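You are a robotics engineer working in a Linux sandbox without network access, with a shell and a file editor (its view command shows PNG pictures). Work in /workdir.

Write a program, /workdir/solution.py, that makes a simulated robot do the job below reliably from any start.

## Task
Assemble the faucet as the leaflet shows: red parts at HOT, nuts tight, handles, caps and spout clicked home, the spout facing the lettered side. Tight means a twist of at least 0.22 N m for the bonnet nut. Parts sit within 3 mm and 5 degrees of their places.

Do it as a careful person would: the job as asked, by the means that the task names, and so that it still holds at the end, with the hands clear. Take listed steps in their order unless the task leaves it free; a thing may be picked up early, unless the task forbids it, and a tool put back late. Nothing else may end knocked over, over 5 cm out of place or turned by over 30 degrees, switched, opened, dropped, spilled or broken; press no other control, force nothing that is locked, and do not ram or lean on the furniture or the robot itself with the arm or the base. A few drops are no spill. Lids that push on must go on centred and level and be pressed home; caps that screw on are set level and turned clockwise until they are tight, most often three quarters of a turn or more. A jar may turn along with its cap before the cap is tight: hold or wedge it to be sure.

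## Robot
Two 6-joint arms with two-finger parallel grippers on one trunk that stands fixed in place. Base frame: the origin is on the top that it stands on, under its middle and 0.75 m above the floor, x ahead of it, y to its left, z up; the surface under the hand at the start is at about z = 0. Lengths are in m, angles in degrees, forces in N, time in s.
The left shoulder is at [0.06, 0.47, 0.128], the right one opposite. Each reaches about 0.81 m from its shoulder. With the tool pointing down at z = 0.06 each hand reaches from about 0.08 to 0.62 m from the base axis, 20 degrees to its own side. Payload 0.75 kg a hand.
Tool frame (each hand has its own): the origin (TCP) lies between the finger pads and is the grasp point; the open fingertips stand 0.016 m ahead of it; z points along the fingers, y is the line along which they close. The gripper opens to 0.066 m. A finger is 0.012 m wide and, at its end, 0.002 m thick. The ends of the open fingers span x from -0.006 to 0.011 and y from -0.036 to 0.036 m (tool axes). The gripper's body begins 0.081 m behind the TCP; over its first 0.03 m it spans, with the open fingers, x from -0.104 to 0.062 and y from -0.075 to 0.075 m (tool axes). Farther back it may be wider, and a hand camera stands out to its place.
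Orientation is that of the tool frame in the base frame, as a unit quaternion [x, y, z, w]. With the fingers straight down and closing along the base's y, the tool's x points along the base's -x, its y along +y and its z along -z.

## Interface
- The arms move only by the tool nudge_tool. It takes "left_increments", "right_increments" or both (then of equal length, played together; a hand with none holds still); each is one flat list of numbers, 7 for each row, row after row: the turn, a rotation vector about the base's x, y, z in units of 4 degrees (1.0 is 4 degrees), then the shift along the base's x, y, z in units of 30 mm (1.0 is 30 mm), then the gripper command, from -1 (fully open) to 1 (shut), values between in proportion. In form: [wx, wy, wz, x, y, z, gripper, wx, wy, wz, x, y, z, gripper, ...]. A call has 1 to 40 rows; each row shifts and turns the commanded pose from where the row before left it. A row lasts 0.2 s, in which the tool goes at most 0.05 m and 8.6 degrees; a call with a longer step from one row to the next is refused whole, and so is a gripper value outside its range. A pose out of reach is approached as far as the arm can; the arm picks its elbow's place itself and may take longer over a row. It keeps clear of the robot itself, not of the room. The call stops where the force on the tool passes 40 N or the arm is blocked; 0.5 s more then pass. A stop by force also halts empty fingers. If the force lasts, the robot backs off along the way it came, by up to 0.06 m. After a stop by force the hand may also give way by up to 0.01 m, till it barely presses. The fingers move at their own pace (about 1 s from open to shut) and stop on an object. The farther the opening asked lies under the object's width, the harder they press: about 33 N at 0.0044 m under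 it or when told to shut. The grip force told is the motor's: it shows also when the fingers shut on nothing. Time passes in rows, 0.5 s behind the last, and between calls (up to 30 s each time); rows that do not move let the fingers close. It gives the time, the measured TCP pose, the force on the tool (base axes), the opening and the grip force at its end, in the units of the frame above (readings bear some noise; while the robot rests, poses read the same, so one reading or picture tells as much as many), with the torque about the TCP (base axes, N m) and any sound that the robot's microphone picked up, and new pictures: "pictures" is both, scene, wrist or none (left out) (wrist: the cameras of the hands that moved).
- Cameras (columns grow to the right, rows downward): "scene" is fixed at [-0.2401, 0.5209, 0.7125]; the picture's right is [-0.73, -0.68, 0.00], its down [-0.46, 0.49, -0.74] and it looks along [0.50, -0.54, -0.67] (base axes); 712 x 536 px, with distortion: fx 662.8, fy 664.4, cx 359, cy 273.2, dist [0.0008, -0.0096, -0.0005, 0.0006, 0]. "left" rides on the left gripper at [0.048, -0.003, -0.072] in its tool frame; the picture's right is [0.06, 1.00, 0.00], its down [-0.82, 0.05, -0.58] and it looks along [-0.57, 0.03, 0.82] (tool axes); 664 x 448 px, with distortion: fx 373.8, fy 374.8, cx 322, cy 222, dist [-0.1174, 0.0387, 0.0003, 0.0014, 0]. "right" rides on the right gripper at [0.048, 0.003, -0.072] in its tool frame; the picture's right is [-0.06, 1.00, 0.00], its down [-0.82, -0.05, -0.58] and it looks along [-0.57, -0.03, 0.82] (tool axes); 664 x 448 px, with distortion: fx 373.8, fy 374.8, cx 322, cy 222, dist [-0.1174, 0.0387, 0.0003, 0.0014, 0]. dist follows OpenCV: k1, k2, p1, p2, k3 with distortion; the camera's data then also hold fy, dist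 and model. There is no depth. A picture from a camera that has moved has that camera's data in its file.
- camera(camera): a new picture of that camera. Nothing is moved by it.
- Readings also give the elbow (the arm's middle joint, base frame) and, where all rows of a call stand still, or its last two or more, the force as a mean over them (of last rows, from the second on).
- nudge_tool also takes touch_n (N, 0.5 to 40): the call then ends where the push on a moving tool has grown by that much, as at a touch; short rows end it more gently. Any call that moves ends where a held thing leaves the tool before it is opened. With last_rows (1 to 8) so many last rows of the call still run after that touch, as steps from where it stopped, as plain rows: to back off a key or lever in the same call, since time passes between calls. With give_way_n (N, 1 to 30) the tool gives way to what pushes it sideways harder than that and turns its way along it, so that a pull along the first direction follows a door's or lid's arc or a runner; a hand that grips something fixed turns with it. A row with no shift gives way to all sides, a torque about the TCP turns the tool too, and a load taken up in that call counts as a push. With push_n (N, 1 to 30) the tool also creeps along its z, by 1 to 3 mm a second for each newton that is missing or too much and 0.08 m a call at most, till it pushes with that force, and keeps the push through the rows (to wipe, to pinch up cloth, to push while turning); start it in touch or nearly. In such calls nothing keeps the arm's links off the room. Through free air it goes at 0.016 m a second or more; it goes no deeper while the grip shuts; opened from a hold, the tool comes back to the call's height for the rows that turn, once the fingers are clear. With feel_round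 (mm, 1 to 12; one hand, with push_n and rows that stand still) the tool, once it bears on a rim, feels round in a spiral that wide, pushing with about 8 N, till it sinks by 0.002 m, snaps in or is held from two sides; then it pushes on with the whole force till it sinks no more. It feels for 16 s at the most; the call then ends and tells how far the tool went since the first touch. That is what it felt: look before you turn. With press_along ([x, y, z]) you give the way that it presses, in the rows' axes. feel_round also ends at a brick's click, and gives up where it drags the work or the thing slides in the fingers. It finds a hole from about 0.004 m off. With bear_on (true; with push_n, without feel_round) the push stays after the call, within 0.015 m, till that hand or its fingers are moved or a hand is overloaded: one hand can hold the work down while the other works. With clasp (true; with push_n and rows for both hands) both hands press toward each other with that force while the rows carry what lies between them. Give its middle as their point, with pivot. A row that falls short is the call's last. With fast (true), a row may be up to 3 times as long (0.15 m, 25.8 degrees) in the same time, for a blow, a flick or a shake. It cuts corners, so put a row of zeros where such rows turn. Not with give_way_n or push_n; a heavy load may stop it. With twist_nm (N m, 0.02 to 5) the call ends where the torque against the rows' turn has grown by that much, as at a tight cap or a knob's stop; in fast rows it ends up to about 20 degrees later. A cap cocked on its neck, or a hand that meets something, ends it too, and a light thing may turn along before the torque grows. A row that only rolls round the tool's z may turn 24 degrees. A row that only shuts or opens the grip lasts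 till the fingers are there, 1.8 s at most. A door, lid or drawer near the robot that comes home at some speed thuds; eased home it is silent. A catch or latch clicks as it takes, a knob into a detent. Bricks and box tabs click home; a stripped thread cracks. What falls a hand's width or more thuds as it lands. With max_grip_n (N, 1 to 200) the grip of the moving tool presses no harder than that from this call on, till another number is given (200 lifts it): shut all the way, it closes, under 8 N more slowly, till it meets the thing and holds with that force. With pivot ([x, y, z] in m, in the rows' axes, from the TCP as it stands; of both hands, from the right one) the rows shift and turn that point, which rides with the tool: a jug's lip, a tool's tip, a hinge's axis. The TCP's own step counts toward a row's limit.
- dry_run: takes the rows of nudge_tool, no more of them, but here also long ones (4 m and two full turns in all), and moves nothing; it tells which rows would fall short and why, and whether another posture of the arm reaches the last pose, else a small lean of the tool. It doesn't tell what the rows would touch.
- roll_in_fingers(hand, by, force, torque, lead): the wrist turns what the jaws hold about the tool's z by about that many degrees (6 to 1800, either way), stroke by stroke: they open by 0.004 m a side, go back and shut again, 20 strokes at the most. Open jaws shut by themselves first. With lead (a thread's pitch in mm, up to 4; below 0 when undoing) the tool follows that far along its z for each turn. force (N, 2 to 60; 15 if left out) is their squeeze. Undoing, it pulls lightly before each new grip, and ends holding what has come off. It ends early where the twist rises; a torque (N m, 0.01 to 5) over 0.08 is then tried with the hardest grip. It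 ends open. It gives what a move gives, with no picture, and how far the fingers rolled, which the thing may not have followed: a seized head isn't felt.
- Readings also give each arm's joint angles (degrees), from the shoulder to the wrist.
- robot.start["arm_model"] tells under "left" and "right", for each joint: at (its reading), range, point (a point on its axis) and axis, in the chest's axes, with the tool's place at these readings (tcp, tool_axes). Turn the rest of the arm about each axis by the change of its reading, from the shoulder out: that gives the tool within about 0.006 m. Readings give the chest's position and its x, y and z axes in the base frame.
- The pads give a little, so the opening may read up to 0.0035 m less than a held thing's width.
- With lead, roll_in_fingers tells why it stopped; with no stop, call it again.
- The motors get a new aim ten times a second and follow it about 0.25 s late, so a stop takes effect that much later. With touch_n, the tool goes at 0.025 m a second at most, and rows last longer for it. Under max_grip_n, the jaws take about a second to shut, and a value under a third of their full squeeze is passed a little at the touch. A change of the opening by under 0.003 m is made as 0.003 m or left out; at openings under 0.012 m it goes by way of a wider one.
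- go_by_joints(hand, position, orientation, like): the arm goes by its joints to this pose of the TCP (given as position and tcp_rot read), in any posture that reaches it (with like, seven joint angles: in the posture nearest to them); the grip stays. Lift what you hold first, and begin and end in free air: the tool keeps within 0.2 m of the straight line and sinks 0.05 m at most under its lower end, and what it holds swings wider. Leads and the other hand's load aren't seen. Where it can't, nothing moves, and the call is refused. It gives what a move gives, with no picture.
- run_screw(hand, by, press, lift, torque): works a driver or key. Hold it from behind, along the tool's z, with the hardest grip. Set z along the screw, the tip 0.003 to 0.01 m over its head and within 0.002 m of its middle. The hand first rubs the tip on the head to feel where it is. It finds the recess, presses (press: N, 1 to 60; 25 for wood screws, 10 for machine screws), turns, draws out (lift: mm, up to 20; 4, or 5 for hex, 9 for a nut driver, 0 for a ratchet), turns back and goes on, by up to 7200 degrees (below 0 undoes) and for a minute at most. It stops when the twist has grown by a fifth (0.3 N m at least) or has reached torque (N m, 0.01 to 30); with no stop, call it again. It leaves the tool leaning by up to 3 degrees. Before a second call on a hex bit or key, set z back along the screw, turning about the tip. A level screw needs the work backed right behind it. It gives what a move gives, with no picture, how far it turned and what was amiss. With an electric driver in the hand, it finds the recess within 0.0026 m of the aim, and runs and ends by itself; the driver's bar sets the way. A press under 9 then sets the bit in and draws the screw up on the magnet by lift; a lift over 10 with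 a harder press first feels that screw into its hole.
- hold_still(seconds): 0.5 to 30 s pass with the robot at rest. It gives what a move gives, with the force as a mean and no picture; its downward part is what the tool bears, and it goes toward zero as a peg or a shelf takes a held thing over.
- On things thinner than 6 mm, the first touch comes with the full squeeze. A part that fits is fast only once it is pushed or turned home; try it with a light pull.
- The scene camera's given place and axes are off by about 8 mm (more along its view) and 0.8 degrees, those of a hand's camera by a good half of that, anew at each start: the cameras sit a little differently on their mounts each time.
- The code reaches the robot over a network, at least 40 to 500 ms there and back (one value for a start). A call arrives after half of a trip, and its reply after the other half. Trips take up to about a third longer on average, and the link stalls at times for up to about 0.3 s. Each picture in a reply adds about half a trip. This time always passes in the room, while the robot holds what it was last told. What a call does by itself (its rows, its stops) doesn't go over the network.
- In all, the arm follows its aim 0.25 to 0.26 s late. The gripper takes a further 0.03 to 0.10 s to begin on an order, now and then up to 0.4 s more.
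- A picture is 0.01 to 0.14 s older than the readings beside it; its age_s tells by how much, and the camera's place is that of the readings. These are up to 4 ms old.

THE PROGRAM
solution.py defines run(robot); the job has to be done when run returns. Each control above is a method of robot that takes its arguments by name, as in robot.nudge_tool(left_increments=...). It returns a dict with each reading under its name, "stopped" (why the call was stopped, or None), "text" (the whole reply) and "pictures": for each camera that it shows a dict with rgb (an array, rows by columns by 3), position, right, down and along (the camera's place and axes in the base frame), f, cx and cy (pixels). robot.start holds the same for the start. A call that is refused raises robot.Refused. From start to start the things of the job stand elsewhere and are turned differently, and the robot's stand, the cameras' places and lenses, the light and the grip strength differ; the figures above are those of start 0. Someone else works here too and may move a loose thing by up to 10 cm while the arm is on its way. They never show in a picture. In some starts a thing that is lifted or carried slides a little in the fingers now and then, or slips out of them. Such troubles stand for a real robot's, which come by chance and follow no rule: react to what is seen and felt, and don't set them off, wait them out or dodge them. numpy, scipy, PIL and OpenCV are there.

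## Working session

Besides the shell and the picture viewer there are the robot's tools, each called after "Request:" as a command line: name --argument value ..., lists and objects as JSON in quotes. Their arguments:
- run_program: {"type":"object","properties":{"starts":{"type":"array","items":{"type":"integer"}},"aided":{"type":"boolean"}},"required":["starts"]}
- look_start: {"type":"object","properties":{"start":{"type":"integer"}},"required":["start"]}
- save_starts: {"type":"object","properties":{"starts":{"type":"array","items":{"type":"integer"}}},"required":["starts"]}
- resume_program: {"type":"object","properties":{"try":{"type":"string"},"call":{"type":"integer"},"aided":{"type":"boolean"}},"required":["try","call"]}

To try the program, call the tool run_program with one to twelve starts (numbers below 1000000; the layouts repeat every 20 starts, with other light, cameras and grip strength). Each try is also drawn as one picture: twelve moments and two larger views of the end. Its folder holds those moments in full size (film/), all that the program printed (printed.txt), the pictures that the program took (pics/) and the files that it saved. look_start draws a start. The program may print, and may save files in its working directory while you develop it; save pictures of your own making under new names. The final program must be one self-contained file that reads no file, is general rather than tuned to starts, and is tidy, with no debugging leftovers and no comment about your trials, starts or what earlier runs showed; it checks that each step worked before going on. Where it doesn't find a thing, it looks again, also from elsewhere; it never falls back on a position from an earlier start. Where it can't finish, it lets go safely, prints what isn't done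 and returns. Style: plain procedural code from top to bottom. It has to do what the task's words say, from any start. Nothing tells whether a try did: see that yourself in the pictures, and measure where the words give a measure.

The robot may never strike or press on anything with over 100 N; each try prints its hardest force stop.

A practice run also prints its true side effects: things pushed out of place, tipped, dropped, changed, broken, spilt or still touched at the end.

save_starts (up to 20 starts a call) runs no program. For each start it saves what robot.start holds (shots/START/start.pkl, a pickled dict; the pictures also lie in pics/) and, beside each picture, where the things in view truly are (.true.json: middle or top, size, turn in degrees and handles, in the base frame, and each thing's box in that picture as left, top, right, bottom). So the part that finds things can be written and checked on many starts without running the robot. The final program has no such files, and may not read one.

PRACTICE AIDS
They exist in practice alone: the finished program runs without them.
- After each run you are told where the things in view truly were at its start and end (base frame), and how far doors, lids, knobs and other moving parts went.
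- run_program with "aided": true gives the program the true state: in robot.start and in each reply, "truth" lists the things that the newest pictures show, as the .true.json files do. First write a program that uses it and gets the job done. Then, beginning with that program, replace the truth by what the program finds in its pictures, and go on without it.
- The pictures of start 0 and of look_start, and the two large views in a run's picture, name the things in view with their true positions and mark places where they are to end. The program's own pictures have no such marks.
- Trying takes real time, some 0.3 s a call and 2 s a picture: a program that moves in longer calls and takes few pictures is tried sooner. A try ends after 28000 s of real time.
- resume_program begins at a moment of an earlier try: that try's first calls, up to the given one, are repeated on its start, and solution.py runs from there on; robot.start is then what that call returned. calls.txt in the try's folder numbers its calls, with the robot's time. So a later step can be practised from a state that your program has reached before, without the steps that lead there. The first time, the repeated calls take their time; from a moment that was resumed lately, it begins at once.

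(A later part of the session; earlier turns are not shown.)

```bash
cd /workdir && ls && wc -l src/*.py && cat build.sh && cat src/60_find.py
```

```text
__pycache__
bak
bodyfit.py
build.sh
bundle.py
c.sh
dev.py
devrun.py
ev.py
fit1.py
fit2.py
fit3.py
fit4.py
fitshape.py
kin.py
last.sh
leadlib.py
m.sh
offline.py
pics
plot.py
pm.sh
prog.py
replay
runs
seg.sh
shots
solution.py
solution_dev.py
solution_drop.py
solution_flip.py
solution_resume.py
src
start0
stiff.py
sum.sh
tmp
tools_mosaic.py
vis.py
   101 src/10_geom.py
   281 src/20_arm.py
   144 src/30_see.py
   178 src/40_body.py
   129 src/45_parts.py
   198 src/50_paths.py
    44 src/55_calib.py
   334 src/60_find.py
   216 src/65_plan.py
   235 src/70_grasp.py
   282 src/75_mount.py
   294 src/90_main.py
  2436 total
#!/bin/bash
cd /workdir; cat src/[0-9]*.py > prog.py
if [ "$1" = final ]; then grep -v '#dev$' prog.py > solution.py; fi
# ---------------------------------------------------------------- finding things on the table

BOARD = np.array([0.13, 0.12, 0.004])  # half sizes of a parts board
HOLDER = np.array([0.0895, 0.072, 0.0])  # where the spout stands on the trim board
MIDDLE = {"valve": 18, "nut": 8, "bell": 17, "sleeve": 12, "handle": 13, "cap": 6, "spout": 26}  # mm up each part's axis
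USUAL = {"valve": 0.57, "nut": 0.68, "bell": 0.42, "sleeve": 0.45, "handle": 0.38, "cap": 0.72, "spout": 0.35}  # score of a true fit
SURE = {"valve": 0.35, "nut": 0.4, "bell": 0.35, "sleeve": 0.35, "handle": 0.3, "cap": 0.4, "spout": 0.3}  # least share of edges from near by
KIT = ([(kind, colour) for kind in ("valve", "cap") for colour in ("red", "blue")]
       + 2 * [("nut", None), ("bell", None), ("handle", None)] + [("sleeve", None), ("spout", None)])
TOPPLED = 153  # the tilt of a handle that rests upside down on two knobs
FLAT = np.array([-0.015, 1.0, -0.065])  # the way up, in its own frame, of a spout that lies on its side
BALANCE = np.array([0.03, 0.0, 0.1])  # about where the spout balances
COMPASS = [(np.cos(a), np.sin(a)) for a in np.arange(16) * np.pi / 8]
LEAFLET = (0.21, 0.277, 17.0)  # half width, length up its face, lean


def square_grid(reach, step):
    ticks = np.arange(-reach, reach + step / 2, step)
    return np.array([[x, y, 0.0] for x in ticks for y in ticks])


def cubic_grid(reach, step):
    return np.concatenate([square_grid(reach, step) + z * UP for z in np.arange(-reach, reach + step / 2, step)])


def scan(views, outline, poses, offsets, gap):
    """Slide an outline, in each of its poses, over the views; gives (score, pose) pairs, the best first."""
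    results = []
    for T in poses:
        total, count, size = np.zeros(len(offsets)), np.zeros(len(offsets)), 1
        for view in views:
            edges = carried(T, outline(apply(inverse(T), view.camera[:3, 3])))
            pixels, step = project(view, edges[:, None, :3] + offsets), gap * edge_pixels(view, edges)[1][:, None]
            across, along = (sample(view.lab, pixels + d) - sample(view.lab, pixels - d) for d in (step, step[..., ::-1] * [-1, 1]))
            colour, seen, size = edges[:, None, 9:], in_sight(view, pixels), len(edges)
            strength = np.where(colour.any(2), (across * colour).sum(2), np.linalg.norm(across, axis=2))
            total += (np.clip((strength - np.linalg.norm(along, axis=2)) / 8, 0, 1) * seen).sum(0)
            count += seen.sum(0)
        score = total / (count + 0.3 * size)
        results.append((score.max(), shifted(T, offsets[score.argmax()])))
    return sorted(results, key=lambda result: -result[0])


def find_outline(views, edges, guess, reach):
    """The pose of a large thing that stands within reach of the guess, and how well it fits."""
    for turn, reach, step, gap in ((24, reach, 0.008, 5), (4, 0.012, 0.002, 2)):
        poses = [guess @ pose([0, 0, 0], spin(UP, yaw)) for yaw in np.linspace(-turn, turn, 13)]
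        score, guess = scan(views, lambda eye: edges, poses, square_grid(reach, step), gap)[0]
    return score, guess


def find_scenery(views):
    """Place the two boards, the spout's holder and the leaflet; whether the views show them."""
    x, y, z = BOARD
    corners = np.array([[x, y, 2 * z], [-x, y, 2 * z], [-x, -y, 2 * z], [x, -y, 2 * z]])
    rim = np.concatenate([line_edge(a, b, 12, unit((a + b) * [1, 1, 0]), (0, 0, 0.7))
                          for a, b in zip(corners, np.roll(corners, -1, 0))])
    boards = [find_outline([view for view in views if view.hand == hand], rim,
                           S.body @ pose([0.02, 0.3 * SIDE[hand], 0]), 0.1) for hand in HANDS]
    half, length, lean = LEAFLET
    face = pose([0, 0, 0], spin([0, 1, 0], lean))
    rim = [line_edge((0, -half, 0), (0, half, 0), 24, (0, 0, -1), (-0.4, 0, 0.6))]
    rim += [line_edge((0, side * half, 0), (0, side * half, 0.15), 12, (0, side, 0), (-0.4, 0, 0.6)) for side in (1, -1)]
    leaflet = find_outline(views, carried(face, np.concatenate(rim)), S.body @ pose([0.2, 0.02, 0]), 0.14)
    if min(score for score, _ in boards + [leaflet]) < 0.35:
        return False
    S.boards = np.array([solid(T @ pose(z * UP), BOARD) for _, T in boards])
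    S.holder = boards[1][1] @ pose(HOLDER)
    S.scenery = [solid(S.holder @ pose(0.015 * UP), [0.023, 0.023, 0.015]),
                 solid(leaflet[1] @ face @ pose([0.145, 0, length / 2]), [0.15, half + 0.003, length / 2 + 0.02])]
    return True


def oddness(view):
    """How far each pixel stands out from its surroundings: as red, as blue, in any way, and as brass."""
    packed = np.clip(view.lab * [2, 1, 1] + [0, 128, 128], 0, 255).astype(np.uint8)
    around = (cv2.medianBlur(packed, 81) - np.float32([0, 128, 128])) / np.float32([2, 1, 1])
    a, b = view.lab[..., 1], view.lab[..., 2]
    maps = np.dstack([(a - 0.5 * np.abs(b) - 10) / 12, (-b - 6) / 10, (np.linalg.norm(view.lab - around, axis=2) - 6) / 14,
                      np.minimum(b - around[..., 2] - 6, (b - a) / (view.lab[..., 0] + 16) * 60 - 25) / 10])
    return cv2.GaussianBlur(np.clip(maps, 0, 1).astype(np.float32), (0, 0), 2.0)


def sight_gap(view, point, solids):
    """How near the line of sight to a point comes to the solids."""
    return gaps(solids, np.c_[np.linspace(point, view.camera[:3, 3], 40)[3:], np.zeros(37)]).min()


def open_views(views, point, solids):
    """The views in which a point shows with nothing large in front of it, the nearest first."""
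    views = [view for view in views
             if in_sight(view, project(view, point + square_grid(0.008, 0.016))).all() and sight_gap(view, point, solids) > 0]
    views.sort(key=lambda view: np.linalg.norm(view.camera[:3, 3] - point))
    return [view for view in views if view.hand == views[0].hand][:4]


def table_points():
    """A grid of points at which a part's middle may be, on the table or on the body."""
    x, y = np.mgrid[0.02:0.66:0.004, -0.68:0.68:0.004]
    across, along, _ = np.abs(apply(inverse(S.body), np.dstack([x, y, 0 * x]))).transpose(2, 0, 1)
    return np.dstack([x, y, 0.018 + ((across < BLOCK[0]) & (along < BLOCK[1])) * np.where(across < 0.03, PLATE, BLOCK[2])])


def peaks(level, points, blur):
    """The points of the grid at which a level has its peaks, the highest first."""
    level = 0.98 * cv2.GaussianBlur(level, (0, 0), blur) + 0.02 * cv2.GaussianBlur(level, (0, 0), 4 * blur)
    tops = (level == cv2.dilate(level, np.ones((11, 11)))) & (level > 0.12)
    return list(points[tops][np.argsort(-level[tops])][:30])


def odd_places(views):
    """Unexplained places that stand out in the views, each with its colour and the views that show it, the strongest first."""
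    points, solids = table_points(), obstacles(without=[part for part in S.parts if part.boss is None])
    total, count = np.zeros(points.shape), np.zeros(points.shape[:2])
    for view in views:
        pixels = project(view, points)
        distance = np.linalg.norm(points - view.camera[:3, 3], axis=2)
        ahead = (points - view.camera[:3, 3]) @ view.camera[:3, 2] > 0.6 * distance
        weight = in_sight(view, pixels) * ahead * (0.35 / np.maximum(distance, 0.3)) ** 4
        view.odd = oddness(view)
        total += sample(view.odd, pixels)[..., :3] * weight[..., None]
        count += weight
    free = gaps(obstacles(), np.c_[points.reshape(-1, 3), np.zeros(count.size)]).reshape(count.shape) > 0.004
    free &= np.hypot(points[..., 0] - S.arm["left"].points[1, 0], np.abs(points[..., 1]) - S.arm["left"].points[1, 1]) < 0.68
    places = [(colour, point, open_views(views, point, solids))
              for k, (colour, blur) in enumerate((("red", 1.2), ("blue", 1.2), (None, 3.0)))
              for point in peaks(total[..., k] / (count + 0.2) * free, points, blur)]
    return [place for place in places if place[2]]


def changed_places():
    """Places at which the fixed camera sees a change since the present step began, the plainest first."""
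    view, points = scene_view(), table_points()
    change = np.clip((np.linalg.norm(view.lab - S.before.lab, axis=2) - 5) / 12, 0, 1)
    pixels, arms = project(view, points), np.array(arm_solids("left") + arm_solids("right"))
    shot("change", SimpleNamespace(lab=np.dstack([change * 70 + 0.3 * view.lab[..., 0], view.lab[..., 1:]])))  #dev
    return [point for point in peaks(sample(change, pixels) * in_sight(view, pixels), points, 1.5) if sight_gap(view, point, arms) > 0.02]


def hull_points(kind, T):
    return np.concatenate([apply(T @ piece.pose, [[r * c, r * s, z] for r, z in piece.rz for c, s in COMPASS])
                           for piece in S.shapes[kind]])


def lowest(kind, T):
    return hull_points(kind, T)[:, 2].min()


def board_gap(points):
    """Level distance of points from the nearest board, below zero over one."""
    return gaps(S.boards * ([1] * 14 + [99, 1]), np.c_[points, np.zeros(len(points))])


def grounded(part):
    """The part's pose, with a small gap to the table or a board put down to the camera."""
    points = hull_points(part.kind, part.pose)
    gap = (points[:, 2] - 2 * BOARD[2] * (board_gap(points) < -0.002)).min()
    return shifted(part.pose, -gap * UP) if gap < 0.009 else part.pose


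def attitudes(kind, upright):
    """The ways in which a part may rest: upright, or else leaning, lying and upside down."""
    rolls = [spin(UP, yaw) for yaw in (range(15, 91, 15 if upright else 30) if kind == "handle" else [0])]
    tilts = [(0, 1)] if upright else [(20, 8), (40, 12), (90, 18), (TOPPLED, 12) if kind == "handle" else (160, 8), (180, 1)]
    return [spin(UP, yaw) @ spin([0, 1, 0], tilt) @ roll
            for tilt, count in tilts for yaw in np.arange(count) * 360 / count for roll in rolls]


def middle(part):
    return apply(part.pose, MIDDLE[part.kind] * MM * UP)


def overlap(view, part):
    """How much the part's place stands out and how plain its surroundings are, from 0 to 1."""
    edges = part_edges(part.kind, part.colour, apply(inverse(part.pose), view.camera[:3, 3]))
    if part.colour:
        edges = edges[(edges[:, 9:] == TINT[part.colour]).all(1)]
    hull = [cv2.convexHull(np.clip(project(view, apply(part.pose, edges[:, :3])), -2000, 2000).astype(np.int32))]
    inside = cv2.fillPoly(np.zeros_like(view.covered), hull, 1)
    around = cv2.polylines(inside.copy(), hull, True, 1, 30) - inside
    odd, free = view.odd[..., ("red", "blue", None).index(part.colour)], view.covered == 0
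    inner, outer = ((odd * mask)[free].sum() / (mask[free].sum() + 1.0) for mask in (inside, around))
    return np.sqrt(inner) * (1 - outer)


def resting(kind, point, upright):
    """Poses in which a part rests on the table with its middle over the point."""
    poses = [pose(point - R[:, 2] * MIDDLE[kind] * MM, R) for R in attitudes(kind, upright)]
    return [shifted(T, (point[2] - 0.014 - lowest(kind, T)) * UP) for T in poses]


def best_fit(kind, colour, poses, views, reaches):
    """The best of the fits from these poses; standing level and the right way up count as more likely."""
    fits = []
    for T in poses:
        part = new_part(kind, T, colour)
        part.share = fit_part(part, views, reaches, [0.01, 0.01, 0.004, 0.25, 0.25, 0.25])
        fits.append(part)
        axis = part.pose[:3, 2]
        if abs(axis[2]) > 0.75 and kind != "spout":
            centre, R = middle(part), swing(axis, np.sign(axis[2]) * UP) @ part.pose[:3, :3]
            level = new_part(kind, pose(centre - R[:, 2] * MIDDLE[kind] * MM, R), colour)
            level.share = fit_part(level, views, reaches[-3:], [0.01, 0.01, 0.004, 1e-3, 1e-3, 0.25])
            level.evidence += (0.35 if kind == "cap" and axis[2] < 0 else 0.12) * abs(level.evidence)
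            fits.append(level)
        if abs(part.pose[2, 1]) > 0.93 and kind == "spout":
            R = swing(part.pose[:3, :3] @ (FLAT * [1, np.sign(part.pose[2, 1]), 1]), UP) @ part.pose[:3, :3]
            flat = pose(apply(part.pose, BALANCE) - R @ BALANCE, R)
            level = new_part(kind, shifted(flat, (BOARD[2] - lowest(kind, flat)) * UP))
            level.share = fit_part(level, views, reaches, [0.01, 0.01, 0.003, 0.015, 0.015, 0.25], BALANCE)
            level.evidence += 0.2 * abs(level.evidence)
            fits.append(level)
    return max(fits, key=lambda part: part.evidence * (0.7 if part.pose[2, 2] < -0.5 and kind == "sleeve" else 1))


def leading(ranked, count):
    """Of the ranked poses, the best few of each sort: upright, lying and upside down."""
    return [T for sort in (1, 0, -1) for T in [T for _, T in ranked if round(T[2, 2]) == sort][:count]]


def polished(part, views, reaches):
    """The best fit that is found by tilting this one about its middle, and by turning it over."""
    for _ in range(3):
        flips = [pose(middle(part), spin(part.pose[:3, 0], flip)) @ pose(-middle(part)) @ part.pose for flip in (0, 180)]
        poses = [twist(np.r_[middle(part), tilt]) @ pose(-middle(part)) @ T for T in flips for tilt in cubic_grid(0.3, 0.3)]
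        ranked = scan(views, lambda eye: part_edges(part.kind, part.colour, eye)[::2], poses, cubic_grid(0.006, 0.003), 5)
        other = best_fit(part.kind, part.colour, leading(ranked, 4), views, reaches)
        if other.evidence < part.evidence + 0.1 * abs(part.evidence) + 2:
            break
        part = other
    return part


def try_part(kind, colour, poses, views, reach):
    """The best fit of this kind of part within reach of any of the poses, with its score."""
    ranked = scan(views, lambda eye: part_edges(kind, colour, eye)[::2], poses, square_grid(reach, 0.003), 2)
    starts = leading(ranked, 4 if kind == "spout" else 2) + [T for _, T in ranked if abs(T[2, 2]) > 0.99][:2 * (len(poses) > 12)]
    part = best_fit(kind, colour, starts, views, (6, 4, 3, 3, 2))
    part.score = part.share * min(part.tried / 70, 1) * np.mean([overlap(view, part) for view in views]) / USUAL[kind]
    part.score *= 0.7 ** sum(other.kind == kind and np.linalg.norm(middle(other) - middle(part)) < 0.02
                             and angle(other.pose[:3, 2], part.pose[:3, 2]) < 35 for other in S.phantoms)
    return part


def likelihood(part):
    """A fit's score, lowered where a part would seldom be found that way."""
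    astray = board_gap([middle(part)])[0] > 0.03
    return part.score * (0.85 if astray else 1) * (0.85 if part.pose[2, 2] < 0.9 else 1)


def taken(point):
    """Whether a known part is at this point."""
    return any(gaps(np.array(part_solids(part)), np.array([[*point, 0.0]]))[0] < 0.006 for part in S.parts)


def missing():
    """Kind and colour of each part whose place is not known."""
    kit = list(KIT)
    for part in S.parts:
        kit.remove((part.kind, part.colour))
    return kit


def fits_at(places, ways):
    """Fits of the missing parts to the places, upright or not as the ways say, the likeliest first."""
    fits = []
    for colour, point, seen in [place for place in places if not taken(place[1])]:
        for kind in sorted({kind for kind, own in missing() if own == colour} - {"spout"}):
            poses = [T for upright in ways for T in resting(kind, point, upright)]
            fits.append(try_part(kind, colour, poses, seen, 0.027 if kind == "bell" else 0.015))
    return sorted(fits, key=likelihood, reverse=True)


def standing_spout(views):
    """The fit of the spout in its holder, if it is missing and these views show that place."""
    views = [view for view in views if view.hand == "right" and in_sight(view, project(view, S.holder[:3, 3] + 0.04 * UP))]
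    poses = [S.holder @ pose(0.009 * UP, spin(UP, yaw) @ spin([0, 1, 0], 2)) for yaw in range(0, 360, 6)]
    return [try_part("spout", None, poses, views[-8:], 0.003)] if views and ("spout", None) in missing() else []


def rocked(spout):
    """Poses of a lying spout tilted every way about its middle: at the same height, and touching the table."""
    centre = apply(spout.pose, BALANCE)
    poses = [twist(np.r_[centre, tilt]) @ pose(-centre) @ spout.pose for tilt in square_grid(0.39, 0.13)]
    return poses + [shifted(T, (0.005 - lowest("spout", T)) * UP) for T in poses]


def fallen_spout(views, point):
    """The fit of a spout that lies with its brass shank near the point: first the shank is placed, then the stem, then the arc."""
    points = np.array([square_grid(0.036, 0.003) + [*point[:2], z] for z in np.arange(0.01, 0.09, 0.005)])
    level = sum(sample(cv2.GaussianBlur(view.odd[..., 3], (0, 0), 5), project(view, points)) for view in views)
    shanks = points[np.arange(len(points)), level.argmax(1)][level.max(1) >= 0.8 * level.max()]
    stem = np.concatenate([line_edge((0, y, 0.035), (0, y, 0.135), 16, (0, np.sign(y), 0), ANY) for y in (-0.008, 0.008)])
    poses = [pose([0, 0, 0], spin(UP, yaw) @ spin([0, 1, 0], tilt)) @ pose(-0.01 * UP) for yaw in range(0, 360, 3) for tilt in range(62, 119, 7)]
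    stems = scan(views, lambda eye: stem, poses, np.concatenate([shanks + step for step in square_grid(0.004, 0.004)]), 3)
    other = next(T for _, T in stems if angle(T[:3, 2], stems[0][1][:3, 2]) > 25)
    poses = [T @ pose([0, 0, 0], spin(UP, roll)) for T in (stems[0][1], other) for roll in range(0, 360, 10)]
    part = try_part("spout", None, poses, views, 0.009)
    for reach in (0.012, 0.009, 0.006):
        if 0.3 < part.score < 0.85:
            part = max(part, try_part("spout", None, rocked(part), views, reach), key=lambda fit: fit.evidence)
    return part


def spout_fits(views):
    """Fits of the spout, if it is missing: in its holder, and wherever unexplained brass shows."""
    points, fits = table_points(), standing_spout(views)
    explained = [rod(mouth - 0.02 * UP, mouth + 0.01 * UP, 0.02) for mouth in apply(S.body, list(BOSS.values()))]
    explained += S.scenery[1:] + [one for part in S.parts for one in part_solids(part)]
    for view in views if ("spout", None) in missing() else []:
        pixels = project(view, points)
        for point in peaks(sample(view.odd, pixels)[..., 3] * in_sight(view, pixels), points, 1.5)[:3]:
            if sight_gap(view, point, np.array(explained)) > 0.004:
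                seen = sorted(views, key=lambda other: (other.hand != view.hand, np.linalg.norm(other.camera[:3, 3] - point)))
                fits.append(fallen_spout(seen[:3], point))
                explained += part_solids(fits[-1])[:2]
    return fits


def adopt(fits, least):
    """Add the fits that score well enough to the known parts."""
    for part in sorted(fits, key=likelihood, reverse=True):
        if part.score > least and (part.kind, part.colour) in missing() and not taken(middle(part)):
            S.parts.append(part)


def find_parts(views):
    """Find the parts as they are laid out: first the coloured ones, then those that stand, then the rest."""
    places, fits = odd_places(views), standing_spout(views)
    for colours, ways, least in ((("red", "blue"), (True, False), 0.6), ((None,), (True,), 0.65), ((None,), (False,), 0.55)):
        fits += fits_at([place for place in places if place[0] in colours and not taken(place[1])][:20], ways)
        adopt(fits, least)
```

```bash
cd /workdir && cat tmp/nutdata.py && cat src/30_see.py
```

```text
import sys,re,os; sys.path.insert(0,'/workdir')
from offline import *
def cases(runs,kind='nut',pat='refit|examine'):
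    for run in runs:
        L=[l for l in open(f'runs/{run}/dev.txt')]
        files=sorted(int(f[:4]) for f in os.listdir(f'runs/{run}/rec'))
        ld=lambda n:pickle.load(open(f'runs/{run}/rec/{n:04d}.pkl','rb'))
        init(ld(0)); S.scenery=[]; S.shapes=build_shapes()
        ck=[f for f in os.listdir(f'runs/{run}') if f.startswith('ck_')]
        if ck: vars(S).update(pickle.load(open(f'runs/{run}/{ck[0]}','rb'))['state'])
        for l in L:
            m=re.match(r'\[(\d+) t\d+\] (refit) %s'%kind,l) or re.match(r"\[(\d+) t\d+\] (examine) \[[^]]*\] \[\('%s'"%kind,l)
            if not m or not re.match(pat,m[2]): continue
            n=int(m[1]); ns=[k for k in files if k<=n][-(2 if m[2]=='refit' else 3):]
            D=[ld(k) for k in ns]
            if any('scene' in d['pictures'] and len(d['pictures'])==1 for d in D): continue
            V=[view(d) for d in D]; T=D[-1]['truth']
            if not T or not things('faucet body',T): continue
            c=[q for q in truth_parts(T,gauge(T)) if q.kind==kind.split()[-1]]
            if not c: continue
            ray=V[-1].camera[:3,2]
            q=min(c,key=lambda q:angle(q.centre-V[-1].camera[:3,3],V[-1].tool[:3,:3]@spin([0,-1,0],20)[:,2]))
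            yield run,n,m[2],V,q
# ---------------------------------------------------------------- pictures and edges

ANY = (0.0, 0.0, 0.0)  # an edge whose colours on either side are not known
FINGER = np.array([[-1.39, -0.07, 16.36], [6.0, -0.07, 16.35], [-25.48, 6.73, -50.05],
                   [8.54, 1.85, 16.0], [16.06, 18.78, -21.79]]) * MM


def project(view, points):
    """Pixels at which the view's camera sees points of the base frame."""
    X = (np.asarray(points) - view.camera[:3, 3]) @ view.camera[:3, :3]
    depth = np.maximum(X[..., 2], 1e-3)
    x, y = X[..., 0] / depth, X[..., 1] / depth
    k1, k2, p1, p2, k3 = view.dist
    r = np.minimum(x * x + y * y, 2.0)
    gain = 1 + r * (k1 + r * (k2 + r * k3))
    x, y = x * gain + 2 * p1 * x * y + p2 * (r + 2 * x * x), y * gain + p1 * (r + 2 * y * y) + 2 * p2 * x * y
    return np.stack([view.K[0, 0] * x + view.K[0, 2], view.K[1, 1] * y + view.K[1, 2]], -1)


def on_level(view, pixels, z):
    """Where the rays through these pixels meet the level z."""
    flat = cv2.undistortPointsIter(np.asarray(pixels, float).reshape(-1, 1, 2), view.K, view.dist,
                                   None, None, (3, 20, 1e-7)).reshape(-1, 2)
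    rays = np.c_[flat, np.ones(len(flat))] @ view.camera[:3, :3].T
    return view.camera[:3, 3] + rays * ((z - view.camera[2, 3]) / np.minimum(rays[:, 2], -1e-3))[:, None]


def sample(image, pixels):
    grid = pixels.reshape(len(pixels), -1, 2).astype(np.float32)
    values = cv2.remap(image, grid[..., 0], grid[..., 1], cv2.INTER_LINEAR, borderMode=cv2.BORDER_REPLICATE)
    return values.reshape(pixels.shape[:-1] + image.shape[2:])


def in_sight(view, pixels):
    """Which pixels lie in the picture and are not covered by the fingers or what they hold."""
    rows, columns = view.covered.shape
    u = np.clip(np.rint(pixels[..., 0]).astype(int), 0, columns - 1)
    v = np.clip(np.rint(pixels[..., 1]).astype(int), 0, rows - 1)
    return view.covered[v, u] == 0


def place_camera(view):
    """Set the view's camera pose and the fingers' outline from the present calibration."""
    view.tool = tool_pose(view.hand, view.q)
    view.camera = view.tool @ camera_mount(view.hand)
    view.covered = np.full(view.lab.shape[:2], 255, np.uint8)
    view.covered[4:-4, 4:-4] = 0
    tip, corner, inner, outer_tip, outer = FINGER
    beyond = outer + 0.45 * (outer - outer_tip)
    outline = np.array([inner + 0.3 * (inner - tip), tip, corner, outer_tip, beyond,
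                        [0.021, 0.06, -0.043], [0.0, 0.06, -0.075]])
    dense = np.concatenate([np.linspace(a, b, 12) for a, b in zip(outline, np.roll(outline, -1, 0))])
    for side in (1, -1):
        pixels = project(view, apply(view.tool, (dense + [0, view.width / 2, 0]) * [1, side, 1]))
        polygon = [np.rint(np.clip(pixels, -2000, 2000)).astype(np.int32)]
        cv2.fillPoly(view.covered, polygon, 255)
        cv2.polylines(view.covered, polygon, True, 255, 7)
    return view


def plain_view(picture, **more):
    """A picture in Lab colours, with its lens."""
    smooth = cv2.GaussianBlur(picture["rgb"].astype(np.float32) / 255, (0, 0), 0.8)
    K = np.array([[picture["f"], 0, picture["cx"]], [0, picture["fy"], picture["cy"]], [0, 0, 1]])
    return SimpleNamespace(K=K, dist=np.array(picture["dist"], float), lab=cv2.cvtColor(smooth, cv2.COLOR_RGB2Lab), **more)


def make_view(hand, picture):
    arm = S.arm[hand]
    return place_camera(plain_view(picture, hand=hand, q=arm.q.copy(), width=arm.width))


def look(hand):
    """A new picture from a hand's camera, taken at rest."""
    reply = stay(hand, pictures="wrist")
    pictures = reply["pictures"] if hand in reply["pictures"] else S.robot.camera(camera=hand)["pictures"]
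    return make_view(hand, pictures[hand])


def line_edge(a, b, count, outward, colour):
    """Rows of [point, tangent, outward direction, change of Lab colour going outward] along a line."""
    a, b = np.array(a, float), np.array(b, float)
    points = a + ((np.arange(count) + 0.5) / count)[:, None] * (b - a)
    return np.c_[points, np.tile([*unit(b - a), *outward, *colour], (count, 1))]


def ring_edge(centre, radius, count, colour):
    """The same round a level circle."""
    a = np.arange(count) * 2 * np.pi / count
    out = np.c_[np.cos(a), np.sin(a), 0 * a]
    return np.c_[centre + radius * out, -out[:, 1], out[:, 0], 0 * a, out, np.tile(colour, (count, 1))]


def carried(T, edges):
    R = T[:3, :3].T
    return np.c_[apply(T, edges[:, :3]), edges[:, 3:6] @ R, edges[:, 6:9] @ R, edges[:, 9:]]


def edge_pixels(view, edges):
    """Pixels of edge points and their outward normals in the picture."""
    pixels = project(view, edges[:, :3])
    along = unit(project(view, edges[:, :3] + 1e-4 * edges[:, 3:6]) - pixels)
    normals = np.c_[-along[:, 1], along[:, 0]]
    outward = project(view, edges[:, :3] + 1e-4 * edges[:, 6:9]) - pixels
    return pixels, normals * np.where((outward * normals).sum(1) < 0, -1, 1)[:, None]


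def match_edges(view, edges, reach, masked=True):
    """Look for each edge point along its normal, up to reach pixels away."""
    pixels, normals = edge_pixels(view, edges)
    rows, columns = view.covered.shape
    inside = (pixels > 4).all(1) & (pixels < [columns - 5, rows - 5]).all(1)
    seen = in_sight(view, pixels) if masked else inside
    edges, pixels, normals = edges[seen], pixels[seen], normals[seen]
    if len(edges) == 0:
        return SimpleNamespace(points=np.zeros((0, 3)), pixels=pixels, normals=normals, weight=np.zeros(0), tried=0)
    s = np.arange(-reach - 1, reach + 1.01, 0.5)
    along = np.c_[-normals[:, 1], normals[:, 0]]
    grid = (pixels[:, None, None] + s[None, :, None, None] * normals[:, None, None]
            + np.array([-1.0, 0.0, 1.0])[None, None, :, None] * along[:, None, None])
    profile = sample(view.lab, grid).mean(2)
    change, s = profile[:, 2:] - profile[:, :-2], s[1:-1]
    colour = edges[:, None, 9:]
    strength = np.where(colour.any(2), (change * colour).sum(2), np.linalg.norm(change, axis=2))
    a, b, c = strength[:, :-2], strength[:, 1:-1], strength[:, 2:]
    merit = np.where((b >= a) & (b >= c), np.sqrt(np.maximum(b, 0)), 0) * np.exp(-0.7 * (s[1:-1] / reach) ** 2)
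    k, i = merit.argmax(1), np.arange(len(edges))
    a, b, c = a[i, k], b[i, k], c[i, k]
    offset = s[k + 1] + 0.25 * (a - c) / np.minimum(a - 2 * b + c, -1e-6)
    found = pixels + np.clip(offset, -reach, reach)[:, None] * normals
    good = (merit[i, k] > 0) & (b > 1.2) & (in_sight(view, found) | (not masked))
    return SimpleNamespace(points=edges[good, :3], pixels=found[good], normals=normals[good],
                           weight=np.minimum(b[good] / 4, 1.0), tried=len(edges))


def misfit(view, match, points, scale):
    """Distances in pixels of points from their edges, the gradients of these, and robust weights."""
    pixels = project(view, points)
    residual = ((pixels - match.pixels) * match.normals).sum(1)
    moved = project(view, points[None] + 1e-5 * np.eye(3)[:, None])
    gradient = ((moved - pixels) * match.normals).sum(2).T / 1e-5
    return residual, gradient, match.weight / (1 + (residual / scale) ** 2)
```

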